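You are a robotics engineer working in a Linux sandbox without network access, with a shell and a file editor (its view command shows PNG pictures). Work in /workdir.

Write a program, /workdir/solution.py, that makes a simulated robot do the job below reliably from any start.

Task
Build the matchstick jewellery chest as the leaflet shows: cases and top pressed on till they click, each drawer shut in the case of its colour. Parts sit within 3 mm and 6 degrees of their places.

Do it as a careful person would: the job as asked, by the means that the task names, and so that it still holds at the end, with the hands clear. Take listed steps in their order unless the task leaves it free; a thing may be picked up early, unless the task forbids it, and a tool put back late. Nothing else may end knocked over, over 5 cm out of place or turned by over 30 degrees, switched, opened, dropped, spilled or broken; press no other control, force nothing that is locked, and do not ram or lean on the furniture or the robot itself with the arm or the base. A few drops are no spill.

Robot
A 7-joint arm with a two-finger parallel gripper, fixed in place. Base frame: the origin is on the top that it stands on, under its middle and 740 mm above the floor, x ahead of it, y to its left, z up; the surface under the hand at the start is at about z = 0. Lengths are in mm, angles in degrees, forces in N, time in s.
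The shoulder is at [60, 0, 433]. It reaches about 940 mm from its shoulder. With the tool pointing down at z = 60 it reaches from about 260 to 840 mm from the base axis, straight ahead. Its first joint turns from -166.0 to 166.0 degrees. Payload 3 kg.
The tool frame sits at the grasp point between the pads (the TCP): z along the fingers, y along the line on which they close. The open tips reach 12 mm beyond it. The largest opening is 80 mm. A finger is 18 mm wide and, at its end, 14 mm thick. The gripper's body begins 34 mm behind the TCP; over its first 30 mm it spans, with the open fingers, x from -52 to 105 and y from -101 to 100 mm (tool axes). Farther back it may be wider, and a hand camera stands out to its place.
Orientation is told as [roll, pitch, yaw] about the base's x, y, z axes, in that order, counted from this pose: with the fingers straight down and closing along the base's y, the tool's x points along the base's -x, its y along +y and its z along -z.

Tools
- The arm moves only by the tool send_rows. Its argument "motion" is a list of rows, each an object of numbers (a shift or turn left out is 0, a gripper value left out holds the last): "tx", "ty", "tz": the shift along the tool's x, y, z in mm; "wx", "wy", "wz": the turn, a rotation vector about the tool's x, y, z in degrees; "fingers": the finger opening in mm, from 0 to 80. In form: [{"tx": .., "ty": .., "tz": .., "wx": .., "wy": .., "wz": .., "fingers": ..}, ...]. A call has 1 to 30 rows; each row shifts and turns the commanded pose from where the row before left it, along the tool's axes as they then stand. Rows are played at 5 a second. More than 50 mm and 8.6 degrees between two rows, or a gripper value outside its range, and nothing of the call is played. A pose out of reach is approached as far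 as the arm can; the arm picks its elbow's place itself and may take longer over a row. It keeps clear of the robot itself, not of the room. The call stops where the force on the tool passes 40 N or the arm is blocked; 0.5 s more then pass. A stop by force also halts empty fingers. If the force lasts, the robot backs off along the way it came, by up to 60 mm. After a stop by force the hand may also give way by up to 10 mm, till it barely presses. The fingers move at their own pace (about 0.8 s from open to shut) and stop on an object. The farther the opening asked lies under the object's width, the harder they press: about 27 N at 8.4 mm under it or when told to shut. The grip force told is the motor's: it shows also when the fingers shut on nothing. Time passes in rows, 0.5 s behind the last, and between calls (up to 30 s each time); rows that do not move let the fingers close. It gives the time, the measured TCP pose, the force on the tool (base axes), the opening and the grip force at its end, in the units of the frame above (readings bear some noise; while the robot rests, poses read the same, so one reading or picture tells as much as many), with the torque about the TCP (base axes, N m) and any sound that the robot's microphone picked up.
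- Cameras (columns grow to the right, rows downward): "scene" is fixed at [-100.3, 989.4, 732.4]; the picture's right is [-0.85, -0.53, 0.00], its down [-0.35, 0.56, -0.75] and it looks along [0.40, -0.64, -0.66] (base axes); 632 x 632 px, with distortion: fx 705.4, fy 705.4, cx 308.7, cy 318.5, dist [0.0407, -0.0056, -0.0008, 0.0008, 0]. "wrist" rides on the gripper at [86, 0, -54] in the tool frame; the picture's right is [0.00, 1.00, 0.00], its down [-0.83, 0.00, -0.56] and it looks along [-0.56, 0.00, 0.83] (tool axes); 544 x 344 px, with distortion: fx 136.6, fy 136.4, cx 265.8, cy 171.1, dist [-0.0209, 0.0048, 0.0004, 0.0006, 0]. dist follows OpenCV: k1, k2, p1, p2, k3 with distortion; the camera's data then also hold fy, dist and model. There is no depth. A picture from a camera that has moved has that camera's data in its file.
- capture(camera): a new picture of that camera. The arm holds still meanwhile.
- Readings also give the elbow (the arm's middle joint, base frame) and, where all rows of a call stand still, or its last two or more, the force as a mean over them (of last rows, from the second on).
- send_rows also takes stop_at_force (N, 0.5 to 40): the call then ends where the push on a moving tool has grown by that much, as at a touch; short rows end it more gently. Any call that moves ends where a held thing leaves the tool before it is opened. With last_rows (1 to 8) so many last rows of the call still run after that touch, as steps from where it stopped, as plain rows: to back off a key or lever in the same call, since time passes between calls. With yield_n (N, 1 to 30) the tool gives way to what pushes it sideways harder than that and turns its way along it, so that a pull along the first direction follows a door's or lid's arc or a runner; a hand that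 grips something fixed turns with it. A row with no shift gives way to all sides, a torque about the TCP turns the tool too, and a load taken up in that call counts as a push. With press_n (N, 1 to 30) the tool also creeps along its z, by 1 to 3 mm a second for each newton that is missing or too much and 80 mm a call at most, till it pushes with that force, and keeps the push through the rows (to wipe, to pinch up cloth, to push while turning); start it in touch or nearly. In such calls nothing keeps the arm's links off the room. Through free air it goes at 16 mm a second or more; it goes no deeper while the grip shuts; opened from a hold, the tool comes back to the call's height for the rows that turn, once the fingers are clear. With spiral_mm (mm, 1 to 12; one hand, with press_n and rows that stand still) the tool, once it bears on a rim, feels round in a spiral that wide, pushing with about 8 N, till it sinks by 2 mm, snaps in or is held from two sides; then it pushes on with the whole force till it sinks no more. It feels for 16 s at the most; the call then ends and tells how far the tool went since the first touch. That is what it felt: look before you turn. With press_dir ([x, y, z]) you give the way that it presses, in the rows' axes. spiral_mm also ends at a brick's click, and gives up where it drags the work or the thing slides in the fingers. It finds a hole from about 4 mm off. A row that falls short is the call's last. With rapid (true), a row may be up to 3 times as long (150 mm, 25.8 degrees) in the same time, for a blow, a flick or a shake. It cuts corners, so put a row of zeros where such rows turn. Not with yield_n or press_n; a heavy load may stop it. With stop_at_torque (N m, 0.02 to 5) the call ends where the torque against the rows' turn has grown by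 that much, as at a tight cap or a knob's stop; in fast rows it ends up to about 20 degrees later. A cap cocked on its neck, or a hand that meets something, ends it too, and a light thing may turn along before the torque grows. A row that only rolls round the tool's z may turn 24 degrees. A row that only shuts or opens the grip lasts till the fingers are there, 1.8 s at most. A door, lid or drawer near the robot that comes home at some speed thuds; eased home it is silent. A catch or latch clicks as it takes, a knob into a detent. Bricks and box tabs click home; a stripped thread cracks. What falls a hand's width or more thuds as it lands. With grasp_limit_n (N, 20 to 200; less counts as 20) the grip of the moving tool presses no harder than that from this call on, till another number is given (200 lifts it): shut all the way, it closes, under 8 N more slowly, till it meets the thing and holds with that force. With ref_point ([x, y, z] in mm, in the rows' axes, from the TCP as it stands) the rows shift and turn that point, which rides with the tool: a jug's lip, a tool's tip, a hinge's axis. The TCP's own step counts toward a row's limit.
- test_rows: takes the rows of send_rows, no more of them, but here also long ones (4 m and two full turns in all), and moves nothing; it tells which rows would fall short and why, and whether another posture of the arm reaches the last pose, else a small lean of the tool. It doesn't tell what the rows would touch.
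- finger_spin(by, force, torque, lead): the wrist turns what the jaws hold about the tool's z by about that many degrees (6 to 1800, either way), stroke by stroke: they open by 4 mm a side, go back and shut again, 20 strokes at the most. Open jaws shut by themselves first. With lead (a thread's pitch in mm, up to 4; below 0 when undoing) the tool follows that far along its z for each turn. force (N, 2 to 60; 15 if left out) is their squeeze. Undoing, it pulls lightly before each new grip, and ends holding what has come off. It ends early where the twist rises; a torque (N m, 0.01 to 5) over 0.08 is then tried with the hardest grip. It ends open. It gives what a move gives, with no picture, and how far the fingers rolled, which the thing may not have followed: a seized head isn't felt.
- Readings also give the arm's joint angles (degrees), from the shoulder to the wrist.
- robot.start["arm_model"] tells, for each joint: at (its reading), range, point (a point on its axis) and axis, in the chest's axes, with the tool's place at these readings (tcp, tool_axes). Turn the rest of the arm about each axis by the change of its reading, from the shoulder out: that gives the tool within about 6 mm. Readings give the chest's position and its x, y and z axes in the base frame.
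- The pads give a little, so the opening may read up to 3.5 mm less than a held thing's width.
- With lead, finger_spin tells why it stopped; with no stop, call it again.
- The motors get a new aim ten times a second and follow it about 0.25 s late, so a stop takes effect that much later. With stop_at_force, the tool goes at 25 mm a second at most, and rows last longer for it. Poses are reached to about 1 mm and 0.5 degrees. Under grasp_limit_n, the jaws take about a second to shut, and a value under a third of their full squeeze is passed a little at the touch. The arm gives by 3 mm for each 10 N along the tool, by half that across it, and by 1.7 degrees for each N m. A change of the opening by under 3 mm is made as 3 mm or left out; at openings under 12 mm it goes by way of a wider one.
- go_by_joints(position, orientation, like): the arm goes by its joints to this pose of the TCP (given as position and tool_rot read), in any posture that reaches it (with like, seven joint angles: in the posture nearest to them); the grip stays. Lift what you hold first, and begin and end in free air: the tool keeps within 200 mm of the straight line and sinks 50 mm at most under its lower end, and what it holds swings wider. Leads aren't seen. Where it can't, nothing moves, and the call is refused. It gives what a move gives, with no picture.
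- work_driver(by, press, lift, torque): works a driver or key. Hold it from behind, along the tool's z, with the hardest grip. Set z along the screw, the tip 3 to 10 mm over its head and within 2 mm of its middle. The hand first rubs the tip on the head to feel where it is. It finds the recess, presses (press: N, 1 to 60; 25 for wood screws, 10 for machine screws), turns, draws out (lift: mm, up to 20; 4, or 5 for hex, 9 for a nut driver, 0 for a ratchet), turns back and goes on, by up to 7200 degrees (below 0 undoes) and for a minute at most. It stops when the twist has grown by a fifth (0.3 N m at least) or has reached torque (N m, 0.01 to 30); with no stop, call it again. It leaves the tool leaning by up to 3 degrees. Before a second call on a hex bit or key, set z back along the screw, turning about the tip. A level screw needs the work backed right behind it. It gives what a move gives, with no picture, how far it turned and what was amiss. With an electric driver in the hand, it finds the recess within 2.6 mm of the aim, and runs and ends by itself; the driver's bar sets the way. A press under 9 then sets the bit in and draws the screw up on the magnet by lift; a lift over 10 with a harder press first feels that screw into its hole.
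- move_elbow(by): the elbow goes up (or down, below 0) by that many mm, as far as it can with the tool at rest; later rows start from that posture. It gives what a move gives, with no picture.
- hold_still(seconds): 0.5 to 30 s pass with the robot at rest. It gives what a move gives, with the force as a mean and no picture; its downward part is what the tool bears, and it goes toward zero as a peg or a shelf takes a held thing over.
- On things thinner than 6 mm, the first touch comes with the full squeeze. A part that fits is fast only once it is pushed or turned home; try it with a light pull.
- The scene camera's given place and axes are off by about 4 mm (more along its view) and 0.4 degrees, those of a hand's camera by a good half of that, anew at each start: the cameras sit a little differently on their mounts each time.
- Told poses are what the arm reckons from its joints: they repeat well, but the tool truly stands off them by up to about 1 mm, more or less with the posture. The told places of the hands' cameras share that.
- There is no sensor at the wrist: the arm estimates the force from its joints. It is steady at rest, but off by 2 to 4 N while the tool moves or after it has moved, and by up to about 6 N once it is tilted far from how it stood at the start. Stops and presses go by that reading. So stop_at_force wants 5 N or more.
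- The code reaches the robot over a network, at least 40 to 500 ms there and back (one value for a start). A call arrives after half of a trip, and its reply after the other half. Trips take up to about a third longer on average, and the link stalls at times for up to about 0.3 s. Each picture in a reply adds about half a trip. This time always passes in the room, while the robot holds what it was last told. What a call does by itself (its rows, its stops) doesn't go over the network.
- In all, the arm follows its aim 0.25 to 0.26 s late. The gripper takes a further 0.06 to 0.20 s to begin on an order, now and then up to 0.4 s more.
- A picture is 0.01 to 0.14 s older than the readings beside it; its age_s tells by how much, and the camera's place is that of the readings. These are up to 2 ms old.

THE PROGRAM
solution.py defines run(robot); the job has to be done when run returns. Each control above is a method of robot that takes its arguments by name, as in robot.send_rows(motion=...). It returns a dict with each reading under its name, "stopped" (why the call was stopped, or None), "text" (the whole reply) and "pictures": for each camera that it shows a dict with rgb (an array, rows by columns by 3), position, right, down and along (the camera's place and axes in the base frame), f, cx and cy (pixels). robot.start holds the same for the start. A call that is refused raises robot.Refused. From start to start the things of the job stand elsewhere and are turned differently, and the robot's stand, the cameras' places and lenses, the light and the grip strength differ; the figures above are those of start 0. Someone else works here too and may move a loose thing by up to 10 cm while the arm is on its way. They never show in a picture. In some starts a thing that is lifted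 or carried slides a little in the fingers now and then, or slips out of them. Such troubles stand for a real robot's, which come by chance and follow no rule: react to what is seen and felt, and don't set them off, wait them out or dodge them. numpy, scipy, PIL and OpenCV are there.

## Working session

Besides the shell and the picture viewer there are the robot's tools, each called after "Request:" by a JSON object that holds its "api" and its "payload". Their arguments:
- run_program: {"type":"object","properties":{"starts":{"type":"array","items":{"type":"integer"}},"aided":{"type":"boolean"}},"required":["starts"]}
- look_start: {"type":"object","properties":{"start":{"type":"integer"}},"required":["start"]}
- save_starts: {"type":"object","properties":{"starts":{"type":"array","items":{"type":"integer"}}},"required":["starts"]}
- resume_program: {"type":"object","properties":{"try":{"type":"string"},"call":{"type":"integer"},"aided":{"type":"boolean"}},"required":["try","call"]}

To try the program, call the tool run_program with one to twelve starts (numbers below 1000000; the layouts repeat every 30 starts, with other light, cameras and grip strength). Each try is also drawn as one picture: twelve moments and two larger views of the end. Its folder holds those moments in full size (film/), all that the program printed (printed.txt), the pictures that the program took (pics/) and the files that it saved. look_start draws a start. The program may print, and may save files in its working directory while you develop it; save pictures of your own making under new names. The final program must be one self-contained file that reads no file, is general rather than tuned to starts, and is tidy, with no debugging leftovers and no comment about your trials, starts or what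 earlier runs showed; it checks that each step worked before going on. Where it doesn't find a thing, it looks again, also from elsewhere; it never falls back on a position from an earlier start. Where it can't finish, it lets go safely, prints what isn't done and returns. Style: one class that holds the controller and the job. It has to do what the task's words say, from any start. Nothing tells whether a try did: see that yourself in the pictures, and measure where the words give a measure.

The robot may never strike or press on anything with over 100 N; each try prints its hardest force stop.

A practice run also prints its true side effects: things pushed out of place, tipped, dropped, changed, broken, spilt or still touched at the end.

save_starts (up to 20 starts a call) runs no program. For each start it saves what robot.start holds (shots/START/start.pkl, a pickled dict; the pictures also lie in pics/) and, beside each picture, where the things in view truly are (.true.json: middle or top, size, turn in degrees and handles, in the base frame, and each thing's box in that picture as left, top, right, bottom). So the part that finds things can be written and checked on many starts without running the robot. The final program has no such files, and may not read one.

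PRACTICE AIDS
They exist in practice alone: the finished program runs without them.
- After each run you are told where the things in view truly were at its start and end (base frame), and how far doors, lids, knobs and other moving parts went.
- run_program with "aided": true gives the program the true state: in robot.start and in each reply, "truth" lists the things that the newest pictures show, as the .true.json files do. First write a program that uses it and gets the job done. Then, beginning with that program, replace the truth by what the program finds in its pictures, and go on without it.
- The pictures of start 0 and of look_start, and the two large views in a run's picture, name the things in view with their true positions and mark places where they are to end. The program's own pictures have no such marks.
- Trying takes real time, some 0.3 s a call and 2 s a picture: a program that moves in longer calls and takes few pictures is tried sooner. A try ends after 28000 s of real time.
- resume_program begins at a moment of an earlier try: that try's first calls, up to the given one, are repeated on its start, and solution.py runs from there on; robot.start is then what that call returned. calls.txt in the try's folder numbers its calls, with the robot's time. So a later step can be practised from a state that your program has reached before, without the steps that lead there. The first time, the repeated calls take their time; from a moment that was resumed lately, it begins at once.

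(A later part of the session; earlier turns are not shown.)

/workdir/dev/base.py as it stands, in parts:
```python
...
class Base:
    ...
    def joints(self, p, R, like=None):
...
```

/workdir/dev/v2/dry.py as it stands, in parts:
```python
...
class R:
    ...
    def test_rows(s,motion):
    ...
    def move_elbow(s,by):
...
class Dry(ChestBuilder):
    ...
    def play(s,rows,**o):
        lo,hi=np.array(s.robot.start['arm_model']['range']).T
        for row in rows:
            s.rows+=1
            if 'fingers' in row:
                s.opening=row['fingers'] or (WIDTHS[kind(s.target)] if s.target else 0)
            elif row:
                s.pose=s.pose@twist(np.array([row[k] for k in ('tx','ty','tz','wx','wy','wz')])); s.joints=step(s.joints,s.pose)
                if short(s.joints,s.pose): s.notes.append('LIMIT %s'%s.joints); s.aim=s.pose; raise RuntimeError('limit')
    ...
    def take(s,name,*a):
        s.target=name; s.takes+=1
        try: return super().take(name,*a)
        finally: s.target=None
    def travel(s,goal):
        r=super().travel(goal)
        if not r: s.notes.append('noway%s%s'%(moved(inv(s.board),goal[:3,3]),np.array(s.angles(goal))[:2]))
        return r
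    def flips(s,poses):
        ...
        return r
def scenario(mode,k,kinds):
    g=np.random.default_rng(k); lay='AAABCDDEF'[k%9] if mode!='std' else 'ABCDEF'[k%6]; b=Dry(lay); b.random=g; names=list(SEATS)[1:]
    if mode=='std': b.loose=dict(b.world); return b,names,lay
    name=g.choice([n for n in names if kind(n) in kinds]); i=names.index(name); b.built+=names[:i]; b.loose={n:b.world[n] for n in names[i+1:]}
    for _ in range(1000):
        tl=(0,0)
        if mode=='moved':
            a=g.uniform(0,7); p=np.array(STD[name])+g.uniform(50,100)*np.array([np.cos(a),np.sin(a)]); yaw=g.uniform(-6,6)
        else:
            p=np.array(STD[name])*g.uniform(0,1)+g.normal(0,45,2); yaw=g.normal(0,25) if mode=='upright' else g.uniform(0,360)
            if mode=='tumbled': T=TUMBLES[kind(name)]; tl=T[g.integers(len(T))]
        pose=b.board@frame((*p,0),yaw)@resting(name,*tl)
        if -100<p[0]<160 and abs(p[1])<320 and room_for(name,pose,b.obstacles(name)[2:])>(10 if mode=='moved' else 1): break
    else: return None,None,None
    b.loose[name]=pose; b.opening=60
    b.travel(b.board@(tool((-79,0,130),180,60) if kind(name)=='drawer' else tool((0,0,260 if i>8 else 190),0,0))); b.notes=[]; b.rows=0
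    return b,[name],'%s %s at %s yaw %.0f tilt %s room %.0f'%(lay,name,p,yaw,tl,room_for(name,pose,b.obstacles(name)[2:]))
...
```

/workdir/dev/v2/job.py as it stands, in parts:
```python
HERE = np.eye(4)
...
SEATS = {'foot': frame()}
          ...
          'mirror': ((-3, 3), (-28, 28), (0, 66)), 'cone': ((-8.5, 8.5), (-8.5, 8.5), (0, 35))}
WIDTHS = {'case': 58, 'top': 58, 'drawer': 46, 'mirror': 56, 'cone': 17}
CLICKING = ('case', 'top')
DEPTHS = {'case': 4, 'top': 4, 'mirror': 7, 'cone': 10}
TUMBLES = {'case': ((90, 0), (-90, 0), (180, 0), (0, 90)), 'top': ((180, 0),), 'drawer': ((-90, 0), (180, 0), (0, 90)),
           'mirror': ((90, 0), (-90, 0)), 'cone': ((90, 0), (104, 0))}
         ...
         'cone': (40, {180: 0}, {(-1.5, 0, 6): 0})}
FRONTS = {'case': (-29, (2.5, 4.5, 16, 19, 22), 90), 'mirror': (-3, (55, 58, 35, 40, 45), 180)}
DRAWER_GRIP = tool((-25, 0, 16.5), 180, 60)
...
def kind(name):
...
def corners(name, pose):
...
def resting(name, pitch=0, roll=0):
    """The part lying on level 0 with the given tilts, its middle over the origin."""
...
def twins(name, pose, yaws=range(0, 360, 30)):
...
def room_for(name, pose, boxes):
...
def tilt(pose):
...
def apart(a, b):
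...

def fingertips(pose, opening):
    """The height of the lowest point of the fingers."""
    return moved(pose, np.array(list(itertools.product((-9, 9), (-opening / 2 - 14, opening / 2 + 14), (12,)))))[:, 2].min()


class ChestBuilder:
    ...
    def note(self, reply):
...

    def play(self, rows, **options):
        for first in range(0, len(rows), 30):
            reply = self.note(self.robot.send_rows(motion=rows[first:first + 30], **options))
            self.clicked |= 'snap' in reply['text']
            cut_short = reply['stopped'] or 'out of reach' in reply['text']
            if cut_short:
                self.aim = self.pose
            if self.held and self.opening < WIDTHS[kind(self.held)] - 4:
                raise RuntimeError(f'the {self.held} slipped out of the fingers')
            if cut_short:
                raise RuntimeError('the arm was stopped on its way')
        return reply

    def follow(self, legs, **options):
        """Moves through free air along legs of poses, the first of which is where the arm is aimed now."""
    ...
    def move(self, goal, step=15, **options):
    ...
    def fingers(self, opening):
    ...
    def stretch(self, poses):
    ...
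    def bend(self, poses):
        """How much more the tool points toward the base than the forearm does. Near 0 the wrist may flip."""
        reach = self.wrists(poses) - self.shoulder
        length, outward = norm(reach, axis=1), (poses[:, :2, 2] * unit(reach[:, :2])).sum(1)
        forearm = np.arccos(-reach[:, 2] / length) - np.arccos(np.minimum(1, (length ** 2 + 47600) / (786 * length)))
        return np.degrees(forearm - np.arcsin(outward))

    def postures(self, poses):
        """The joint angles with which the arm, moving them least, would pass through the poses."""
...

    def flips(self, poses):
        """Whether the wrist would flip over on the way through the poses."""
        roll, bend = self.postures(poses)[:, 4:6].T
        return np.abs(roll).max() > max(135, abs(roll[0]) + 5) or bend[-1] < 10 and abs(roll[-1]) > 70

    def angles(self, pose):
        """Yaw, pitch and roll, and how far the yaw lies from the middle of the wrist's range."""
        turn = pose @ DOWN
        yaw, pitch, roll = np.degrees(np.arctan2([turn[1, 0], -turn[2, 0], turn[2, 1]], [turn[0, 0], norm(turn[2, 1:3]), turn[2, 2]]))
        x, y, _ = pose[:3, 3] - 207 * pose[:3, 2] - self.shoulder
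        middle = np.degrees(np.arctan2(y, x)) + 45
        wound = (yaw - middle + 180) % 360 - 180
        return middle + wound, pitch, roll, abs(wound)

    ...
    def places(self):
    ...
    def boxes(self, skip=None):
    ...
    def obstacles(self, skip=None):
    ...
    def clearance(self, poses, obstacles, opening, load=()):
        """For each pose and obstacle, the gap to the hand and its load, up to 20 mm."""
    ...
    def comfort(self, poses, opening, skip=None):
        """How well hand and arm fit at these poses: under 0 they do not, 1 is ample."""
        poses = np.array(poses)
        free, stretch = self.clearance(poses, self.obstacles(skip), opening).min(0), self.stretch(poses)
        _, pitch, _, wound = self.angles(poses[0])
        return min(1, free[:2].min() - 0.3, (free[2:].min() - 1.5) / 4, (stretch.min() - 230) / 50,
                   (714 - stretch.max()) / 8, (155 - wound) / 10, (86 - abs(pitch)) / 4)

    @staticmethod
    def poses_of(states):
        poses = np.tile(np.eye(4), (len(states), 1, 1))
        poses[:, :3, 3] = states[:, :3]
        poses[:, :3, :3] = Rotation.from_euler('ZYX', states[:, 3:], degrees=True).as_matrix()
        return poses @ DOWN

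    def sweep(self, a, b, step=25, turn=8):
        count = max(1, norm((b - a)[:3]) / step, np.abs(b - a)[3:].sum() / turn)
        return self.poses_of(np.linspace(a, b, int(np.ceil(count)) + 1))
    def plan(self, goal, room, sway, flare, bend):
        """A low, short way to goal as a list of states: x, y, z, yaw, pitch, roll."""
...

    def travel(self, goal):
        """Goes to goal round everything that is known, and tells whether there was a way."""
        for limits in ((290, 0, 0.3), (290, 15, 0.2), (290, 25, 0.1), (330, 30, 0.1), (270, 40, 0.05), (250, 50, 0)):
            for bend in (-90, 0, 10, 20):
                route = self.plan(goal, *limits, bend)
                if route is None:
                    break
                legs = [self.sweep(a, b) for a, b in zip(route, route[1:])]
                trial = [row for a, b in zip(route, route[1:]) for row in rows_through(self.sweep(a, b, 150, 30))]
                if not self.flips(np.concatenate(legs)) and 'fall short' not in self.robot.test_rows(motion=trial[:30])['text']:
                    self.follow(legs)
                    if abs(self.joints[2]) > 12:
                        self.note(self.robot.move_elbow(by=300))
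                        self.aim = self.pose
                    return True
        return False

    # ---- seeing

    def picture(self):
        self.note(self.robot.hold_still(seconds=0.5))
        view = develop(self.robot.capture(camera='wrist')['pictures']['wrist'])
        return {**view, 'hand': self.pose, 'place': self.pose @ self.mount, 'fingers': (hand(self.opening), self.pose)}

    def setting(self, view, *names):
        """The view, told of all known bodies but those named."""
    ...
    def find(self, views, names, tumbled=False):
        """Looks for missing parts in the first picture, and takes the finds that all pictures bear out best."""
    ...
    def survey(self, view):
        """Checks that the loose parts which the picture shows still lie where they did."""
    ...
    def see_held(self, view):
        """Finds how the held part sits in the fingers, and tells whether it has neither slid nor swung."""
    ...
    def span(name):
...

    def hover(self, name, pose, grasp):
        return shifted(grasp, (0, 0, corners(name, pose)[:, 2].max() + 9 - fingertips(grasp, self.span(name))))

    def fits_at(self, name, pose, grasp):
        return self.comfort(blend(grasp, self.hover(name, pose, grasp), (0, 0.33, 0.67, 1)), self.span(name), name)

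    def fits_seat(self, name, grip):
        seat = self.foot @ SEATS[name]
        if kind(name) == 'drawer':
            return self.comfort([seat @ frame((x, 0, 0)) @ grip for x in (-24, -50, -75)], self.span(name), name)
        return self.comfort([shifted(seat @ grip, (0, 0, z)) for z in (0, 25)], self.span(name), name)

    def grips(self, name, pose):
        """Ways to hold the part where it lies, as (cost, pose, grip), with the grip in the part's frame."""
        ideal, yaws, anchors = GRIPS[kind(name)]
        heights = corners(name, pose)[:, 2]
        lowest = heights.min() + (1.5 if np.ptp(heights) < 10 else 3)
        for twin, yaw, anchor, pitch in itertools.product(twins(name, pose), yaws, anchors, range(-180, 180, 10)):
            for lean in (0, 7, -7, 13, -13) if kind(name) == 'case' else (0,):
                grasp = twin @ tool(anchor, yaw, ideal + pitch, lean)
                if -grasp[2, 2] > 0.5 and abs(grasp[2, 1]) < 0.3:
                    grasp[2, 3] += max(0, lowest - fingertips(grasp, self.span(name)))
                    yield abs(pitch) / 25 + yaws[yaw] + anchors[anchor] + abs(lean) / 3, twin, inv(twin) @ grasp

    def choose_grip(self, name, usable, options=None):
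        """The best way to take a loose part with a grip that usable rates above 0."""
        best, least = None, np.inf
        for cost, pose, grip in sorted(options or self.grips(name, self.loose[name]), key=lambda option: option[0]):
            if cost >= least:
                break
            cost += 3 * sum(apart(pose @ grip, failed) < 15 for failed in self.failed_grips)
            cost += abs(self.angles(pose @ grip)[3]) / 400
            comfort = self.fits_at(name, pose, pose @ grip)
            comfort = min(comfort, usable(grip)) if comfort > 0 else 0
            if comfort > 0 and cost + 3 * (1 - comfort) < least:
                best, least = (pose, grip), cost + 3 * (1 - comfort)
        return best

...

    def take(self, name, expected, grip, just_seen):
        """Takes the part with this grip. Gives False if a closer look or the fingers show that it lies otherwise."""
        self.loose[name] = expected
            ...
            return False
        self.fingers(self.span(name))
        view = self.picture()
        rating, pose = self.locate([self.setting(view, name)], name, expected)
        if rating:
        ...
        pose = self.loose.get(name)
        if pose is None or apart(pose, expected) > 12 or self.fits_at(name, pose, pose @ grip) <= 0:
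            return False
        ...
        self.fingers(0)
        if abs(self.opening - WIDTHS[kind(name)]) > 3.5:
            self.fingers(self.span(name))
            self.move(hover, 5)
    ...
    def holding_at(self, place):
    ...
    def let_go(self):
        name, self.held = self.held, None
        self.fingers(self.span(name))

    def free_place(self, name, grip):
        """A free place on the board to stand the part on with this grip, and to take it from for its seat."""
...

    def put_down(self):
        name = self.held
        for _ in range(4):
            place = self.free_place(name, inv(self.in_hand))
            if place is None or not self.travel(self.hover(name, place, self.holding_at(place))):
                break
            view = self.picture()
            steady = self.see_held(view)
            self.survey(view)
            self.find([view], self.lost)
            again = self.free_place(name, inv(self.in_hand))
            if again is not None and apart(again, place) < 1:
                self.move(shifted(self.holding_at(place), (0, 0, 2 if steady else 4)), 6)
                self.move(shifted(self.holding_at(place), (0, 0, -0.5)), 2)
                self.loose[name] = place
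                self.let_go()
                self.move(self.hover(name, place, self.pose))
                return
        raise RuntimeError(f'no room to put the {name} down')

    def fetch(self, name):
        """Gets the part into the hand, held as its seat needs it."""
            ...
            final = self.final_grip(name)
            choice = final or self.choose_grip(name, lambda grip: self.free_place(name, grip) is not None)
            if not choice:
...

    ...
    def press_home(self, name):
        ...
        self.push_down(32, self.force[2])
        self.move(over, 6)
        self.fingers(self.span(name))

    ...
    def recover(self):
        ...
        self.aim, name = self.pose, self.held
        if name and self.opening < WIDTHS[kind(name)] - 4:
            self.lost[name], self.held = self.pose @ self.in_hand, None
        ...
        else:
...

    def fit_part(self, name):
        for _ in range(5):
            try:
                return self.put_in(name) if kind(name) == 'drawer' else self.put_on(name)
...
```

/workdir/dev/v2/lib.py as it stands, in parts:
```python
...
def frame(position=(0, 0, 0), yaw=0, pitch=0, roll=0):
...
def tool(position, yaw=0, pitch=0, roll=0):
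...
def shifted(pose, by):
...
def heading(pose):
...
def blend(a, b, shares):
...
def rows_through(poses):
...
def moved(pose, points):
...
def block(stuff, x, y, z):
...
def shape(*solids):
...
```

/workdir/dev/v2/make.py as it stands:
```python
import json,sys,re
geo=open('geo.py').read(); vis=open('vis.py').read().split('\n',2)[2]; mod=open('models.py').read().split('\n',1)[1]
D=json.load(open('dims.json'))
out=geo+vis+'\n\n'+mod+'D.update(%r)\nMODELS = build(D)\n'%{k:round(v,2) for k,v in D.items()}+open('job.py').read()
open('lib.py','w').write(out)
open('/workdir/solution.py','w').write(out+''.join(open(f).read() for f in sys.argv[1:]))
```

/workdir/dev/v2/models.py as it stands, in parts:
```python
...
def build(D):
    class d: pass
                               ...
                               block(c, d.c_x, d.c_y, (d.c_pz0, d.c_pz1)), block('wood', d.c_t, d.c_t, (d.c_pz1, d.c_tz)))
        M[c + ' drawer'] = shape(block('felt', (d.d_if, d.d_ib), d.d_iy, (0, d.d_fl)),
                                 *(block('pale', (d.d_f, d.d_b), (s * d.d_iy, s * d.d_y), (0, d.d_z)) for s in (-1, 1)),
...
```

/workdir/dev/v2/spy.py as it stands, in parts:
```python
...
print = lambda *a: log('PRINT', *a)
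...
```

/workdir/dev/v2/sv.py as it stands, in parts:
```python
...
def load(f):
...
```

```bash
cd /workdir/dev/v2; export OMP_NUM_THREADS=1; cat > dry2.py <<'E'
from dry import *
import dry
def sup(s,poses):
    r=ChestBuilder.flips(s,poses); J=s.postures(poses)
    if r: print('   rej from',J[0],'to',J[-1],'min',J.min(0)[4:],'max',J.max(0)[4:], moved(inv(s.board),poses[-1][:3,3]), s.held)
    return r
Dry.flips=sup
def tr(s,goal):
    r=ChestBuilder.travel(s,goal)
    if abs(s.joints[6]+45)>155 or s.joints[5]<5 or abs(s.joints[2])>30 or abs(s.joints[4])>100 or not r: print('at',r,moved(inv(s.board),goal[:3,3]),np.array(s.angles(goal)),s.joints,s.held)
    return r
Dry.travel=tr
for k in eval(sys.argv[1]):
    b,names,txt=scenario('std',k,None); print('==',txt)
    for n in names: b.fit_part(n)
E
python dry2.py "[6,15]" | awk '!/rej/ || c++%2==0' | cut -c1-200
```

```text
== A
at True [  45. -245.   40.] [ 0. -0.  0. 79.] [ 30.  30.  10. 160.  27. -11.  12.] None
   rej from [ 91.  43.  -2. 129. -86.  59. -10.] to [  65.   36.  -18.  141. -114.  -12.  -16.] min [-115.  -12.  -17.] max [-86.  59.  -3.] [ -55. -145.   40.] None
   rej from [ 91.  43.  -2. 129. -86.  59. -10.] to [ 64.  33. -18. 152. -70. -10. -61.] min [-94. -11. -79.] max [-62.  59. -10.] [ -55. -145.   40.] None
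   rej from [ 91.  43.  -2. 129. -86.  59. -10.] to [ 57.  33. -12. 148. -90.  -7. -44.] min [-90.  -7. -51.] max [-66.  64. -10.] [ -55. -145.   40.] None
   rej from [ 91.  43.  -2. 129. -86.  59. -10.] to [ 64.  32. -18. 152. -72. -10. -60.] min [-86. -10. -74.] max [-47.  59. -10.] [ -55. -145.   40.] None
   rej from [ 91.  43.  -2. 129. -86.  59. -10.] to [  62.   36.  -16.  140. -121.  -11.   -9.] min [-128.  -11.  -10.] max [-86.  59.   6.] [ -55. -145.   40.] None
   rej from [ 91.  43.  -2. 129. -86.  59. -10.] to [ 61.  32. -16. 151. -79.  -8. -54.] min [-86.  -8. -65.] max [-60.  59. -10.] [ -55. -145.   40.] None
   rej from [ 91.  43.  -2. 129. -86.  59. -10.] to [  64.   36.  -17.  140. -117.  -11.  -13.] min [-126.  -11.  -13.] max [-86.  59.  -6.] [ -55. -145.   40.] None
at True [ -55. -145.   40.] [180.  -0.   0.  77.] [  59.   30.   -1.  161.   -2.  -10. -120.] None
== D
at True [ 138. -160.   45.] [90. -0.  0.  5.] [ 27.  32.   5. 145. -40.   4. -19.] None
   rej from [ 97.  43.  -2. 129. -79.  60. -10.] to [  63.   34.   -9.  143. -123.   -6.   -1.] min [-128.   -9.  -10.] max [-77.  60.   1.] [ -55. -145.   40.] None
   rej from [ 97.  43.  -2. 129. -79.  60. -10.] to [  65.   35.   -9.  140. -135.   -8.   13.] min [-150.   -8.  -10.] max [-79.  60.  13.] [ -55. -145.   40.] None
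   rej from [ 97.  43.  -2. 129. -79.  60. -10.] to [  57.   32.   -5.  147. -112.   -3.  -16.] min [-113.   -6.  -39.] max [-70.  61. -10.] [ -55. -145.   40.] None
   rej from [ 97.  43.  -2. 129. -79.  60. -10.] to [  62.   33.   -9.  144. -120.   -6.   -6.] min [-129.   -9.  -10.] max [-79.  60.  -6.] [ -55. -145.   40.] None
   rej from [ 97.  43.  -2. 129. -79.  60. -10.] to [  44.   31.    6.  148. -110.    3.  -21.] min [-110.   -7.  -33.] max [-61.  60.  -9.] [ -55. -145.   40.] None
at True [ -55. -145.   40.] [180.  -0.   0.  69.] [  67.   30.   -0.  164.   -1.  -14. -113.] None
```

```bash
cd /workdir/dev/v2; export OMP_NUM_THREADS=1; python - <<'E'
s=open('job.py').read()
def rep(a,b):
    global s
    assert s.count(a)==1,(s.count(a),a); s=s.replace(a,b)
rep("cost += abs(self.angles(pose @ grip)[3]) / 400","cost += abs(self.angles(pose @ grip)[3]) / 400 + max(0, -self.bend((pose @ grip)[None])[0]) / 12")
open('job.py','w').write(s)
s=open('dry2.py').read()
rep("s.joints,s.held)","s.joints,s.held,'bend',s.bend(goal[None]))")
open('dry2.py','w').write(s)
E
python make.py spy.py; python dry2.py "[6,15,2]" | awk '!/rej/ || c++%2==0' | cut -c1-200
```

```text
== A
at True [  45. -245.   40.] [ 0. -0.  0. 79.] [ 30.  30.  10. 160.  27. -11.  12.] None bend [1.]
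   rej from [ 91.  43.  -2. 129. -86.  59. -10.] to [  65.   36.  -18.  141. -114.  -12.  -16.] min [-115.  -12.  -17.] max [-86.  59.  -3.] [ -55. -145.   40.] None
   rej from [ 91.  43.  -2. 129. -86.  59. -10.] to [ 64.  33. -18. 152. -70. -10. -61.] min [-94. -11. -79.] max [-62.  59. -10.] [ -55. -145.   40.] None
   rej from [ 91.  43.  -2. 129. -86.  59. -10.] to [ 57.  33. -12. 148. -90.  -7. -44.] min [-90.  -7. -51.] max [-66.  64. -10.] [ -55. -145.   40.] None
   rej from [ 91.  43.  -2. 129. -86.  59. -10.] to [ 64.  32. -18. 152. -72. -10. -60.] min [-86. -10. -74.] max [-47.  59. -10.] [ -55. -145.   40.] None
   rej from [ 91.  43.  -2. 129. -86.  59. -10.] to [  62.   36.  -16.  140. -121.  -11.   -9.] min [-128.  -11.  -10.] max [-86.  59.   6.] [ -55. -145.   40.] None
   rej from [ 91.  43.  -2. 129. -86.  59. -10.] to [ 61.  32. -16. 151. -79.  -8. -54.] min [-86.  -8. -65.] max [-60.  59. -10.] [ -55. -145.   40.] None
   rej from [ 91.  43.  -2. 129. -86.  59. -10.] to [  64.   36.  -17.  140. -117.  -11.  -13.] min [-126.  -11.  -13.] max [-86.  59.  -6.] [ -55. -145.   40.] None
at True [ -55. -145.   40.] [180.  -0.   0.  77.] [  59.   30.   -1.  161.   -2.  -10. -120.] None bend [2.]
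== D
at True [ 138. -160.   45.] [90. -0.  0.  5.] [ 27.  32.   5. 145. -40.   4. -19.] None bend [13.]
   rej from [ 97.  43.  -2. 129. -79.  60. -10.] to [  63.   34.   -9.  143. -123.   -6.   -1.] min [-128.   -9.  -10.] max [-77.  60.   1.] [ -55. -145.   40.] None
   rej from [ 97.  43.  -2. 129. -79.  60. -10.] to [  65.   35.   -9.  140. -135.   -8.   13.] min [-150.   -8.  -10.] max [-79.  60.  13.] [ -55. -145.   40.] None
   rej from [ 97.  43.  -2. 129. -79.  60. -10.] to [  57.   32.   -5.  147. -112.   -3.  -16.] min [-113.   -6.  -39.] max [-70.  61. -10.] [ -55. -145.   40.] None
   rej from [ 97.  43.  -2. 129. -79.  60. -10.] to [  62.   33.   -9.  144. -120.   -6.   -6.] min [-129.   -9.  -10.] max [-79.  60.  -6.] [ -55. -145.   40.] None
   rej from [ 97.  43.  -2. 129. -79.  60. -10.] to [  44.   31.    6.  148. -110.    3.  -21.] min [-110.   -7.  -33.] max [-61.  60.  -9.] [ -55. -145.   40.] None
at True [ -55. -145.   40.] [180.  -0.   0.  69.] [  67.   30.   -0.  164.   -1.  -14. -113.] None bend [-2.]
== C
at True [ 138. -160.   45.] [90. -0.  0. 14.] [ 27.  32.   1. 146. -10.   3. -52.] None bend [15.]
at True [  45. -245.   41.] [ 0. 10.  0. 68.] [ 26.  27.   6. 158.  38.   4.  -7.] None bend [14.]
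   rej from [ 98.  41.  -8. 137. -87.  55.  -4.] to [  50.   34.   -5.  141. -150.   -6.   16.] min [-150.   -6.   -6.] max [-86.  55.  16.] [ -55. -145.   40.] None
at True [ -55. -145.   40.] [180.  -0.   0.  82.] [  54.   30.   -1.  166.   -1.  -17. -126.] None bend [-5.]
```

```bash
cd /workdir/dev/v2; export OMP_NUM_THREADS=1; python - <<'E'
s=open('job.py').read()
def rep(a,b):
    global s
    assert s.count(a)==1,(s.count(a),a); s=s.replace(a,b)
rep("max(0, -self.bend((pose @ grip)[None])[0]) / 12","max(0, 8 - self.bend((pose @ grip)[None])[0]) / 12")
rep("return np.degrees(forearm - np.arcsin(outward))","return np.degrees(forearm - np.arcsin(outward)) - 12")
rep("for bend in (-90, 0, 10, 20):","for bend in (-90, 0, 12):")
open('job.py','w').write(s)
E
python make.py spy.py; python dry2.py "[6,15,2]" | awk '!/rej/ || c++%2==0' | cut -c1-200; python dry.py std 12
```

```text
== A
   rej from [ 97.  43.  -8. 129. -83.  55. -10.] to [  64.   36.  -17.  139. -122.  -12.   -7.] min [-122.  -12.  -10.] max [-83.  55.  -3.] [ -55. -145.   40.] None
at True [ -55. -145.   40.] [180.  -0.   0.  77.] [  59.   30.   -0.  161.   -1.  -10. -121.] None bend [-10.]
== D
   rej from [100.  43.  -4. 129. -78.  58. -10.] to [  64.   34.   -9.  142. -127.   -7.    3.] min [-131.   -9.  -10.] max [-76.  58.   3.] [ -55. -145.   40.] None
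   rej from [100.  43.  -4. 129. -78.  58. -10.] to [  66.   35.   -9.  140. -138.   -8.   16.] min [-150.   -8.  -10.] max [-78.  58.  16.] [ -55. -145.   40.] None
   rej from [100.  43.  -4. 129. -78.  58. -10.] to [  58.   33.   -6.  146. -113.   -4.  -14.] min [-114.   -9.  -40.] max [-68.  59. -10.] [ -55. -145.   40.] None
at True [ -55. -145.   40.] [180.  -0.   0.  69.] [  67.   30.   -1.  164.   -1.  -14. -113.] None bend [-14.]
== C
0 ok A takes 18 rows 1605 25s {'s': 20, 'LIMIT [ 54.  31. -11. 150. -88.  -5. -48.]': 1, 'limit.': 1, 'noway[ -55. -145.   40.][180.  -0.]': 1}
1 ok B takes 15 rows 1416 17s {}
2 ok C takes 16 rows 1577 18s {}
3 ok D takes 16 rows 1541 21s {'s': 2}
4 ok E takes 15 rows 1407 16s {}
5 ok F takes 15 rows 1441 16s {}
6 ok A takes 16 rows 1554 21s {'s': 2}
7 ok B takes 15 rows 1419 16s {}
8 ok C takes 16 rows 1578 19s {}
9 ok D takes 16 rows 1539 23s {'s': 4}
10 ok E takes 15 rows 1424 17s {}
11 ok F takes 15 rows 1453 16s {}
[(('case', True), 12)] time med 17.6 max 25.3
```

```bash
cd /workdir; python - <<'E'
import pickle,glob,numpy as np
for r in ('031_start11','031_start36','027_start6','028_start10','031_start15'):
  print(r)
  for f in sorted(glob.glob('/workdir/runs/%s/snap_*'%r)):
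    s=pickle.load(open(f,'rb'))
    if 'green drawer' not in s['built'] and 'red drawer' in s['built'] and s['tag'] in('take','put_down','see_placed'): print('  ',f.split('/')[-1][5:-4], s['held'], s['joints'].round().astype(int).tolist())
E
grep -h "take green drawer" runs/031_start11/log.txt runs/031_start36/log.txt runs/028_start10/log.txt runs/031_start15/log.txt
```

```text
031_start11
   040_wrist_see_placed None [91, 43, -2, 129, -86, 59, -9]
   041_wrist_take None [66, 36, -20, 144, -99, -12, -32]
   042_wrist_put_down green drawer [63, 47, 10, 111, -18, 24, -93]
   043_wrist_take None [100, 54, -11, 103, -69, 56, -29]
031_start36
   036_wrist_see_placed None [101, 43, -12, 130, -81, 53, -11]
   037_wrist_take None [62, 31, -11, 144, -119, 2, -8]
   038_wrist_put_down green drawer [68, 46, 6, 111, -36, 24, -75]
   039_wrist_take None [105, 55, -17, 104, -64, 53, -31]
027_start6
   036_wrist_see_placed None [90, 42, -1, 130, -86, 59, -10]
   037_wrist_take None [62, 31, -11, 144, -119, 3, -8]
   038_wrist_put_down green drawer [68, 46, 5, 111, -34, 24, -76]
   039_wrist_take None [106, 55, -18, 104, -64, 52, -31]
028_start10
   036_wrist_see_placed None [91, 42, 4, 129, -82, 64, -9]
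   037_wrist_take None [59, 33, -7, 145, -116, -4, -11]
   038_wrist_put_down green drawer [70, 45, 7, 114, -14, 22, -91]
   039_wrist_take None [102, 54, -7, 102, -67, 61, -29]
031_start15
   036_wrist_see_placed None [91, 40, -2, 137, -90, 58, -3]
   037_wrist_take None [61, 31, -12, 166, -23, -17, -108]
   038_wrist_put_down green drawer [59, 42, 11, 121, -23, 19, -90]
   039_wrist_take None [101, 49, -11, 113, -73, 55, -23]
take green drawer [-2.  0. 15.] [179.9  -0.    0.   76.6] #268 t393
take green drawer [-25.    0.   16.5] [180.   60.    0.   40.8] #289 t435
take green drawer [-2.   0.  16.4] [180.   10.    0.   71.2] #254 t358
take green drawer [-25.    0.   16.5] [180.   60.    0.   40.8] #273 t391
take green drawer [-2.  0. 15.] [179.9  -0.    0.   68.7] #215 t324
take green drawer [-25.    0.   16.5] [180.  60.   0.  36.] #233 t362
take green drawer [-2. -0. 15.] [180.   -0.    0.   81.7] #249 t417
take green drawer [-25.    0.   16.5] [180.   60.    0.   40.3] #270 t464
```

```bash
cd /workdir/dev/v2; export OMP_NUM_THREADS=1; python - <<'E'
s=open('job.py').read()
def rep(a,b):
    global s
    assert s.count(a)==1,(s.count(a),a); s=s.replace(a,b)
a=s.index('    def flips(self'); b=s.index('    def angles(self')
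s=s[:a]+s[b:]
a=s.index('    def travel(self'); b=s.index('    # ---- seeing')
s=s[:a]+'''    def routes(self, goal):
        """Ways to goal, each a list of legs. Those that end with the wrist nearly flipped come last."""
        awkward = []
        for limits in ((290, 0, 0.3), (290, 15, 0.2), (290, 25, 0.1), (330, 30, 0.1), (270, 40, 0.05), (250, 50, 0)):
            for bend in (-90, 5):
                states = self.plan(goal, *limits, bend)
                if states is None:
                    break
                legs = list(zip(states, states[1:]))
                joints = self.postures(np.concatenate([self.sweep(*leg) for leg in legs]))[-1]
                if abs(joints[4]) - joints[5] < 75:
                    yield legs
                else:
                    awkward.append((abs(joints[4]) - joints[5], legs))
        yield from (legs for _, legs in sorted(awkward, key=lambda route: route[0]))

    def travel(self, goal):
        """Goes to goal round everything that is known, and tells whether there was a way."""
        for legs in self.routes(goal):
            trial = [row for leg in legs for row in rows_through(self.sweep(*leg, 150, 30))]
            if 'fall short' not in self.robot.test_rows(motion=trial[:30])['text']:
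                self.follow([self.sweep(*leg) for leg in legs])
                if abs(self.joints[2]) > 12:
                    self.note(self.robot.move_elbow(by=300))
                    self.aim = self.pose
                return True
        return False

'''+s[b:]
open('job.py','w').write(s)
s=open('dry.py').read()
a=s.index('    def flips(s'); b=s.index('def scenario')
s=s[:a]+s[b:]
rep("        if not r: s.notes.append('noway","        if abs(s.joints[4])-s.joints[5]>85: s.notes.append('awk%s'%s.joints[4:6])\n        if not r: s.notes.append('noway")
open('dry.py','w').write(s)
E
python make.py spy.py; cat > dry3.py <<'E'
from dry import *
mode=sys.argv[1]; kinds=sys.argv[3].split(',') if len(sys.argv)>3 else list(WIDTHS)
for k in eval(sys.argv[2]):
    b,names,txt=scenario(mode,k,kinds); n=names[0]; print('==',k,txt); out=[]
    lab=['board','table','cleats','leaflet','base']+['holder']*(n!='mirror')+[m for m in b.places() if m!=n]
    for cost,pose,grip in b.grips(n,b.loose[n]):
        g=pose@grip; poses=blend(g,b.hover(n,pose,g),(0,.33,.67,1)); free=b.clearance(poses,b.obstacles(n),b.span(n,grip) if b.span.__code__.co_argcount>1 else b.span(n)).min(0); st=b.stretch(poses)
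        c=b.fits_at(n,pose,g); out.append((c,'%.1f grip %s ang %s st %.0f-%.0f %s'%(c,grip[:3,3],np.array(b.angles(g))-(heading(b.board),0,0,0),st.min(),st.max(),{lab[i]:round(f) for i,f in enumerate(free) if f<2}),grip))
    for c,t,grip in sorted(out,key=lambda o:-o[0])[:2]: print('   ',t,c>0 and (round(b.fits_seat(n,grip),1),b.free_place(n,grip) is not None))
E
python dry.py std 6; python dry3.py moved "[6,23,25,27,36,43,49,57,69]"
```

```text
0 ok A takes 17 rows 1558 24s {'LIMIT [ 54.  31. -11. 150. -88.  -5. -48.]': 1, 'limit.': 1}
1 ok B takes 15 rows 1416 17s {}
2 ok C takes 16 rows 1577 18s {}
3 ok D takes 16 rows 1541 21s {}
4 ok E takes 15 rows 1407 16s {}
5 ok F takes 15 rows 1441 17s {}
[(('case', True), 6)] time med 17.6 max 24.2
== 6 D red drawer at [ 124. -196.] yaw 3 tilt (0, 0) room 16
    -0.0 grip [-13.   0.  17.] ang [  3. -20.   0.  87.] st 316-333 {'left cone': 1} False
    -0.0 grip [-13.   0.  17.] ang [183.  20.   0.  93.] st 316-333 {'left cone': 1} False
== 23 D red case at [-26. 235.] yaw 2 tilt (0, 0) room 16
    -1.0 grip [10.  0. 27.] ang [  2.  30. -13. 113.] st 690-698 {'blue case': -2, 'yellow case': 2} False
    -1.0 grip [10.  0. 26.] ang [182.  -0.  13.  60.] st 650-658 {'blue case': -3} False
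== 25 E green drawer at [ -96. -178.] yaw 5 tilt (0, 0) room 22
    -0.4 grip [-13.  -0.  18.] ang [185.  40.   0.  41.] st 259-275 {'blue drawer': 0} False
    -0.4 grip [-13.  -0.  17.] ang [185.  20.   0.  55.] st 249-266 {'blue drawer': 0} False
== 27 A red case at [-77. 231.] yaw 5 tilt (0, 0) room 13
    -1.2 grip [-10.   0.  25.] ang [185.  50.  13.  48.] st 642-654 {'blue case': -3} False
    -1.2 grip [-10.   0.  25.] ang [  5. -50. -13. 132.] st 642-654 {'blue case': -3} False
== 36 A top at [151. -87.] yaw -3 tilt (0, 0) room 10
    -0.3 grip [ -0. -28.  16.] ang [ 87. -10.   0.   6.] st 413-426 {'leaflet': 0} False
    -0.3 grip [ -0. -28.  15.] ang [87. -0.  0.  3.] st 429-441 {'leaflet': 0} False
== 43 E green drawer at [ -93. -179.] yaw -1 tilt (0, 0) room 19
    -0.9 grip [-13.   0.  15.] ang [ -1.  -0.   0. 115.] st 242-259 {'blue drawer': -2} False
    -0.9 grip [-13.   0.  15.] ang [179.  -0.   0.  65.] st 242-259 {'blue drawer': -2} False
== 49 C red case at [-56. 230.] yaw 3 tilt (0, 0) room 10
    -2.8 grip [10.  0. 21.] ang [  3.  -0.   0. 115.] st 563-572 {'blue case': -10} False
    -2.8 grip [10.  0. 21.] ang [183.  -0.   0.  65.] st 563-572 {'blue case': -10} False
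== 57 B red case at [  5. 310.] yaw 1 tilt (0, 0) room 17
    1.0 grip [-10.   0.  28.] ang [  1. -20.  13. 123.] st 694-705 {} (np.float64(-0.6), False)
    1.0 grip [-10.   0.  28.] ang [181.  20. -13.  57.] st 694-705 {} (np.float64(-0.6), False)
== 69 D red case at [-33. 232.] yaw 5 tilt (0, 0) room 12
    -2.0 grip [10.  0. 26.] ang [  5.  40. -13. 109.] st 710-718 {'blue case': -6, 'yellow case': -1} False
    -2.1 grip [10.  0. 21.] ang [  5.  50.   7. 104.] st 669-680 {'blue case': -7, 'yellow case': 0} False
```

```bash
cd /workdir/dev/v2; export OMP_NUM_THREADS=1; python - <<'E'
s=open('job.py').read()
def rep(a,b,n=1):
    global s
    assert s.count(a)==n,(s.count(a),a); s=s.replace(a,b)
def between(a,b,new):
    global s
    i=s.index(a); j=s.index(b,i); s=s[:i]+new+s[j:]
rep("WIDTHS = {'case': 58, 'top': 58, 'drawer': 46, 'mirror': 56, 'cone': 17}",
    "WIDTHS = {'case': (58, 58), 'top': (58, 84), 'drawer': (53, 46), 'mirror': (6, 56), 'cone': (17, 17)}")
between("TUMBLES =","FRONTS =","""ON_END = ((90, 0), (-90, 0), (0, 90), (0, -90))
TUMBLES = {'case': (*ON_END, (180, 0)), 'top': (*ON_END[2:], (180, 0)), 'drawer': (*ON_END[1:], (180, 0)),
           'mirror': ON_END[:2], 'cone': ((90, 0), (104, 0))}
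GRIPS = {'case': (0, {0: 0, 180: 1}, {(0, 0, 21): 0, (-10, 0, 21): 1, (10, 0, 21): 1, (0, 0, 29): 2}),
         'top': (0, {90: 0, -90: 0}, {(0, 0, 7): 0, (0, -14, 7): 1, (0, 14, 7): 1, (0, -28, 7): 2, (0, 28, 7): 2}),
         'drawer': (0, {0: 0, 180: 0}, {(-2, 0, 10): 0, (-13, 0, 10): 0.5, (9, 0, 10): 0.5, (19, 0, 10): 1.5}),
         'mirror': (15, {0: 0, 180: 2}, {(0, 0, 42): 0, (0, 0, 55): 1}),
         'cone': (40, {180: 0}, {(-1.5, 0, 6): 0})}
CROSS_GRIPS = {'case': (0, {90: 3, -90: 3}, {(0, y, z): z / 20 for y in (-20, 20) for z in (15, 25)}),
               'drawer': (0, {90: 3, -90: 3}, {(0, -17, 10): 0, (0, 17, 10): 0})}
""")
rep('''def fingertips(pose''','''def width(name, grip):
    """How wide the part is between the fingers."""
    return WIDTHS[kind(name)][np.abs(grip[:2, 1]).argmax()]


def span(name, grip):
    """The opening with which the fingers pass the part."""
    return width(name, grip) + 8 + 22 * abs(grip[2, 1])


def fingertips(pose''')
rep('''            if self.held and self.opening < WIDTHS[kind(self.held)] - 4:
''','''            if self.slipped():
''')
rep('''    def play(self, rows''','''    def slipped(self):
        return self.held and self.opening < width(self.held, inv(self.in_hand)) - 4

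    def play(self, rows''')
between("    @staticmethod\n    def span","    def choose_grip",'''    def hover(self, name, pose, grasp):
        lowest = fingertips(grasp, span(name, inv(pose) @ grasp))
        return shifted(grasp, (0, 0, corners(name, pose)[:, 2].max() + 9 - lowest))

    def fits_at(self, name, pose, grip):
        grasp = pose @ grip
        if grasp[2, 2] > -0.2:
            return -1
        return self.comfort(blend(grasp, self.hover(name, pose, grasp), (0, 0.33, 0.67, 1)), span(name, grip), name)

    def fits_seat(self, name, grip):
        seat = self.foot @ SEATS[name]
        if kind(name) == 'drawer':
            return self.comfort([seat @ frame((x, 0, 0)) @ grip for x in (-24, -50, -75)], span(name, grip), name)
        return self.comfort([shifted(seat @ grip, (0, 0, z)) for z in (0, 25)], span(name, grip), name)

    def grips(self, name, pose, table=GRIPS):
        """Ways to hold the part where it lies, as (cost, pose, grip), with the grip in the part's frame."""
        ideal, yaws, anchors = table.get(kind(name), (0, {}, {}))
        heights = corners(name, pose)[:, 2]
        lowest = heights.min() + (1.5 if np.ptp(heights) < 10 else 3)
        leans = (0, 7, -7, 13, -13) if kind(name) == 'case' and table is GRIPS else (0,)
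        for twin, yaw, anchor, pitch, lean in itertools.product(twins(name, pose), yaws, anchors, range(-180, 180, 10), leans):
            grip = tool(anchor, yaw, ideal + pitch, lean)
            grasp = twin @ grip
            if -grasp[2, 2] > 0.3 and abs(grasp[2, 1]) < 0.3:
                grasp[2, 3] += max(0, lowest - fingertips(grasp, span(name, grip)))
                yield abs(pitch) / 25 + yaws[yaw] + anchors[anchor] + abs(lean) / 3, twin, inv(twin) @ grasp

''')
between("    def choose_grip","    def take(",'''    def choose_grip(self, name, options, usable):
        """The best of the ways to take a loose part, among those with a grip that usable rates above 0."""
        best, least = None, np.inf
        for cost, pose, grip in sorted(options, key=lambda option: option[0]):
            if cost >= least:
                break
            cost += 3 * sum(apart(pose @ grip, failed) < 15 for failed in self.failed_grips)
            cost += abs(self.angles(pose @ grip)[3]) / 400 + max(0, 8 - self.bend((pose @ grip)[None])[0]) / 12
            comfort = self.fits_at(name, pose, grip) if cost < least else 0
            comfort = min(comfort, usable(grip)) if comfort > 0 else 0
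            if comfort > 0 and cost + 3 * (1 - comfort) < least:
                best, least = (pose, grip), cost + 3 * (1 - comfort)
        return best

    def final_grip(self, name):
        """A way to take the part with which it can go straight to its seat."""
        pose = self.loose[name]
        options = [(0, pose, DRAWER_GRIP)] * int(tilt(pose) < 10) if kind(name) == 'drawer' else self.grips(name, pose)
        return self.choose_grip(name, options, lambda grip: self.fits_seat(name, grip))

    def interim_grip(self, name):
        """A way to take the part with which it can be put down elsewhere, upright if that can be."""
        options = [option for table in (GRIPS, CROSS_GRIPS) for option in self.grips(name, self.loose[name], table)]
        for places in self.free_places(name):
            choice = self.choose_grip(name, options, lambda grip: any(self.fits_at(name, place, grip) > 0.7 for place in places))
            if choice:
                return choice
        return None

''')
rep("self.fingers(self.span(name))\n        view = self.picture()","self.fingers(span(name, grip))\n        view = self.picture()")
rep("self.fits_at(name, pose, pose @ grip) <= 0","self.fits_at(name, pose, grip) <= 0")
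rep('''abs(self.opening - WIDTHS[kind(name)]) > 3.5:
            self.fingers(self.span(name))''','''abs(self.opening - width(name, grip)) > 3.5:
            self.fingers(span(name, grip))''')
rep('''        name, self.held = self.held, None
        self.fingers(self.span(name))''','''        name, self.held = self.held, None
        self.fingers(span(name, inv(self.in_hand)))''')
between("    def free_place(","    def put_down",'''    def free_places(self, name):
        """Lists of poses on the board in which to put the part down: upright and handy for its seat, or else on end."""
        final = DRAWER_GRIP if kind(name) == 'drawer' else min(self.grips(name, HERE), key=lambda option: option[0])[2]
        spots = [self.board @ frame((u, v, 0)) for u in (-66, 0, 70) for v in (150, 190, 230, 270, -150, -210, -270)]
        room = [room_for(name, spot, self.obstacles(name)[2:]) for spot in spots]
        upright = [spot for spot, gap in zip(spots, room) if gap > 15 and self.fits_at(name, spot, final) > 0.7]
        on_end = [spot @ frame(yaw=yaw) @ resting(name, *tilts) for spot in [s for s, gap in zip(spots, room) if gap > 40][:3]
                  for yaw in self.random.permutation([0, 90, 180, 270]) for tilts in TUMBLES[kind(name)] if tilts[0] < 180]
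        return [on_end, upright] if name == 'mirror' else [upright, on_end]

    def free_place(self, name):
        grip = inv(self.in_hand)
        return next((place for places in self.free_places(name) for place in places if self.fits_at(name, place, grip) > 0.5), None)

''')
between("    def put_down","    def fetch",'''    def put_down(self):
        name = self.held
        for _ in range(4):
            place = self.free_place(name)
            if place is None or not self.travel(self.hover(name, place, self.holding_at(place))):
                break
            view = self.picture()
            steady = self.see_held(view)
            self.survey(view)
            self.find([view], self.lost)
            if room_for(name, place, self.boxes()) > 10 and self.fits_at(name, place, inv(self.in_hand)) > 0:
                self.move(shifted(self.holding_at(place), (0, 0, 2 if steady else 4)), 6)
                self.move(shifted(self.holding_at(place), (0, 0, -0.5)), 2)
                self.loose[name] = place
                self.let_go()
                self.move(self.hover(name, place, self.pose))
                return
        raise RuntimeError(f'no room to put the {name} down')

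''')
rep("choice = final or self.choose_grip(name, lambda grip: self.free_place(name, grip) is not None)","choice = final or self.interim_grip(name)")
rep('''        self.move(over, 6)
        self.fingers(self.span(name))''','''        self.move(over, 6)
        self.fingers(66)''')
rep("if name and self.opening < WIDTHS[kind(name)] - 4:","if self.slipped():")
open('job.py','w').write(s)
s=open('dry.py').read()
rep("(WIDTHS[kind(s.target)] if s.target else 0)","(s.target or 0)")
rep("s.target=name; s.takes+=1","s.target=width(name,a[1]); s.takes+=1")
open('dry.py','w').write(s)
s=open('dry3.py').read()
rep("b.span(n,grip) if b.span.__code__.co_argcount>1 else b.span(n)","span(n,grip)")
rep("b.fits_at(n,pose,g)","b.fits_at(n,pose,grip)")
rep("in b.grips(n,b.loose[n]):","in [*b.grips(n,b.loose[n]),*b.grips(n,b.loose[n],CROSS_GRIPS)]:")
rep("b.free_place(n,grip) is not None","[sum(b.fits_at(n,p,grip)>.7 for p in ps) for ps in b.free_places(n)]")
open('dry3.py','w').write(s)
s=open('models.py').read()
rep("shape(block('felt', (d.d_if, d.d_ib), d.d_iy, (0, d.d_fl)),","shape(block('pale', (d.d_if, d.d_ib), d.d_iy, (0, 2)), block('felt', (d.d_if, d.d_ib), d.d_iy, (2, d.d_fl)),")
open('models.py','w').write(s)
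E
grep -n "self.span\|WIDTHS" job.py; python make.py spy.py; (python dry.py moved 100 > /tmp/d1.txt &  python dry.py upright 100 > /tmp/d2.txt; wait); cat /tmp/d1.txt /tmp/d2.txt | cut -c1-220
```

```text
12:WIDTHS = {'case': (58, 58), 'top': (58, 84), 'drawer': (53, 46), 'mirror': (6, 56), 'cone': (17, 17)}
97:    return WIDTHS[kind(name)][np.abs(grip[:2, 1]).argmax()]
36 FAIL A top at [151. -87.] yaw -3 tilt (0, 0) room 10 takes 0 rows 40 3s {'no way to take the top.': 5, 'the top could not be fitted': 1}
[(('case', True), 25), (('cone', True), 23), (('drawer', True), 38), (('mirror', True), 9), (('top', False), 1), (('top', True), 4)] time med 1.2 max 13.0
4 FAIL C yellow drawer at [ 99. -44.] yaw -41 tilt (0, 0) room 1 takes 0 rows 40 2s {'no way to take the yellow drawer.': 5, 'the yellow drawer could not be fitted': 1}
24 FAIL D top at [ 116. -132.] yaw 13 tilt (0, 0) room 10 takes 0 rows 40 3s {'no way to take the top.': 5, 'the top could not be fitted': 1}
72 FAIL A right cone at [ 27. -78.] yaw -35 tilt (0, 0) room 2 takes 0 rows 40 4s {'no way to take the right cone.': 5, 'the right cone could not be fitted': 1}
80 FAIL F left cone at [-20. -83.] yaw 11 tilt (0, 0) room 9 takes 40 rows 40 262s {'t': 480, 'noway[-21. -84.  57.][161.  50.]': 40, 'no way to take the left cone.': 5, 'the left cone could not be fitted': 1}
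[(('case', True), 25), (('cone', False), 2), (('cone', True), 21), (('drawer', False), 1), (('drawer', True), 37), (('mirror', True), 9), (('top', False), 1), (('top', True), 4)] time med 1.3 max 262.3
```

```bash
cd /workdir/dev/v2; export OMP_NUM_THREADS=1; python - <<'E'
s=open('job.py').read()
def rep(a,b,n=1):
    global s
    assert s.count(a)==n,(s.count(a),a); s=s.replace(a,b)
rep('''            cost += 3 * sum(apart(pose @ grip, failed) < 15 for failed in self.failed_grips)
            cost += abs(''','''            cost += (0, 3, np.inf)[min(2, sum(apart(pose @ grip, failed) < 15 for failed in self.failed_grips))]
            cost += abs(''')
rep('''    def fit_part(self, name):
''','''    def fit_part(self, name):
        self.failed_grips.clear()
''')
open('job.py','w').write(s)
E
python make.py spy.py; (timeout 560 python dry.py tumbled 70 > /tmp/d1.txt &  python dry3.py upright "[4,24,72,80]"; python dry3.py moved "[36]"; wait) | cut -c1-200; cat /tmp/d1.txt | cut -c1-220
```

```text
== 4 C yellow drawer at [ 99. -44.] yaw -41 tilt (0, 0) room 1
    -1.6 grip [-0. 17. 15.] ang [49. -0.  0. 41.] st 424-434 {'mirror': -5, 'red case': 1, 'green case': -4, 'blue case': -4, 'yellow case': -4, 'top': -4, 'green drawer': 1, 'blue drawer': 1} False
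    -2.1 grip [19.  0. 17.] ang [139. -20.   0.  60.] st 427-437 {'holder': -7, 'mirror': -7} False
== 24 D top at [ 116. -132.] yaw 13 tilt (0, 0) room 10
    -0.4 grip [  0. -28.  16.] ang [-77.  10.   0. 158.] st 340-356 {'yellow drawer': 0} False
    -0.4 grip [  0. -28.  16.] ang [103. -10.   0.  22.] st 340-356 {'yellow drawer': 0} False
== 72 A right cone at [ 27. -78.] yaw -35 tilt (0, 0) room 2
    -0.4 grip [-2. -0. 18.] ang [ 85. -30.   0.   5.] st 362-386 {'cleats': 0} False
    -0.8 grip [-2. -0. 17.] ang [ 85. -20.   0.   8.] st 349-372 {'cleats': -2} False
== 80 F left cone at [-20. -83.] yaw 11 tilt (0, 0) room 9
    0.1 grip [-2. -0. 18.] ang [251.  50.  -0. 148.] st 306-327 {} (np.float64(0.3), [np.int64(15), np.int64(0)])
    -0.1 grip [-2.  0. 18.] ang [101. -30.   0.   4.] st 317-341 {'cleats': 1} False
== 36 A top at [151. -87.] yaw -3 tilt (0, 0) room 10
    -0.3 grip [ -0. -28.  16.] ang [ 87. -10.   0.   6.] st 413-426 {'leaflet': 0} False
    -0.3 grip [ -0. -28.  15.] ang [87. -0.  0.  3.] st 429-441 {'leaflet': 0} False
0 FAIL A left cone at [  68. -207.] yaw 195 tilt (90, 0) room 94 takes 40 rows 1816 19s {'no way to take the left cone.': 5, 'the left cone could not be fitted': 1}
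1 FAIL A red drawer at [  60. -292.] yaw 112 tilt (0, -90) room 49 takes 40 rows 2568 28s {'no way to take the red drawer.': 5, 'the red drawer could not be fitted': 1}
2 FAIL A left cone at [  23. -184.] yaw 216 tilt (90, 0) room 104 takes 40 rows 1858 20s {'no way to take the left cone.': 5, 'the left cone could not be fitted': 1}
4 FAIL C yellow drawer at [ 113. -117.] yaw 284 tilt (0, -90) room 39 takes 40 rows 2319 22s {'no way to take the yellow drawer.': 5, 'the yellow drawer could not be fitted': 1}
5 FAIL D yellow drawer at [ 27. -98.] yaw 19 tilt (180, 0) room 1 takes 40 rows 2541 28s {'awk[-53. -32.]': 1, 'no way to take the yellow drawer.': 5, 'the yellow drawer could not be fitted': 1}
6 FAIL D red drawer at [-99. -90.] yaw 243 tilt (0, -90) room 10 takes 40 rows 2513 26s {'no way to take the red drawer.': 5, 'the red drawer could not be fitted': 1}
7 FAIL E right cone at [ 111. -314.] yaw 108 tilt (104, 0) room 75 takes 40 rows 1910 20s {'no way to take the right cone.': 5, 'the right cone could not be fitted': 1}
8 FAIL F yellow drawer at [ -15. -159.] yaw 313 tilt (0, 90) room 64 takes 40 rows 2256 20s {'no way to take the yellow drawer.': 5, 'the yellow drawer could not be fitted': 1}
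9 FAIL A red drawer at [  62. -213.] yaw 10 tilt (180, 0) room 20 takes 40 rows 2572 28s {'no way to take the red drawer.': 5, 'the red drawer could not be fitted': 1}
12 FAIL B blue drawer at [ -17. -199.] yaw 126 tilt (0, 90) room 28 takes 40 rows 2332 22s {'no way to take the blue drawer.': 5, 'the blue drawer could not be fitted': 1}
13 FAIL C left cone at [ 23. -83.] yaw 158 tilt (104, 0) room 3 takes 0 rows 40 1s {'no way to take the left cone.': 5, 'the left cone could not be fitted': 1}
15 FAIL D right cone at [  48. -291.] yaw 206 tilt (104, 0) room 112 takes 40 rows 1892 18s {'no way to take the right cone.': 5, 'the right cone could not be fitted': 1}
16 FAIL E green drawer at [ -9. -81.] yaw 100 tilt (-90, 0) room 3 takes 40 rows 2978 31s {'no way to take the green drawer.': 5, 'the green drawer could not be fitted': 1}
17 FAIL F yellow drawer at [  1. -92.] yaw 265 tilt (-90, 0) room 17 takes 40 rows 3067 34s {'no way to take the yellow drawer.': 5, 'the yellow drawer could not be fitted': 1}
18 FAIL A left cone at [ 129. -229.] yaw 349 tilt (90, 0) room 55 takes 40 rows 1838 19s {'no way to take the left cone.': 5, 'the left cone could not be fitted': 1}
19 FAIL A blue drawer at [ -30. -255.] yaw 112 tilt (0, 90) room 57 takes 40 rows 2488 25s {'no way to take the blue drawer.': 5, 'the blue drawer could not be fitted': 1}
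20 FAIL A left cone at [ 126. -101.] yaw 147 tilt (90, 0) room 51 takes 40 rows 1884 20s {'no way to take the left cone.': 5, 'the left cone could not be fitted': 1}
23 ok D red case at [ -2. 266.] yaw 258 tilt (0, -90) room 29 takes 3 rows 335 6s {'awk[-139.   -4.]': 1}
25 FAIL E green drawer at [ -24. -102.] yaw 1 tilt (-90, 0) room 15 takes 40 rows 3010 31s {'no way to take the green drawer.': 5, 'the green drawer could not be fitted': 1}
26 FAIL F left cone at [84. 12.] yaw 293 tilt (90, 0) room 13 takes 0 rows 40 1s {'no way to take the left cone.': 5, 'the left cone could not be fitted': 1}
28 FAIL A blue drawer at [ -57. -240.] yaw 18 tilt (180, 0) room 40 takes 0 rows 40 2s {'no way to take the blue drawer.': 5, 'the blue drawer could not be fitted': 1}
29 FAIL A right cone at [  62. -162.] yaw 47 tilt (90, 0) room 79 takes 40 rows 1868 18s {'no way to take the right cone.': 5, 'the right cone could not be fitted': 1}
30 FAIL B green case at [ 27. 201.] yaw 144 tilt (0, -90) room 20 takes 40 rows 2059 18s {'no way to take the green case.': 5, 'the green case could not be fitted': 1}
31 FAIL C green drawer at [ -64. -119.] yaw 229 tilt (-90, 0) room 36 takes 40 rows 3030 29s {'no way to take the green drawer.': 5, 'the green drawer could not be fitted': 1}
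32 FAIL D left cone at [  78. -114.] yaw 247 tilt (90, 0) room 31 takes 40 rows 1833 18s {'no way to take the left cone.': 5, 'the left cone could not be fitted': 1}
33 FAIL D left cone at [ 105. -140.] yaw 212 tilt (90, 0) room 75 takes 40 rows 1864 18s {'no way to take the left cone.': 5, 'the left cone could not be fitted': 1}
34 ok E red case at [-37. 236.] yaw 188 tilt (0, -90) room 26 takes 5 rows 501 14s {'awk[-125.   -5.]': 1}
```

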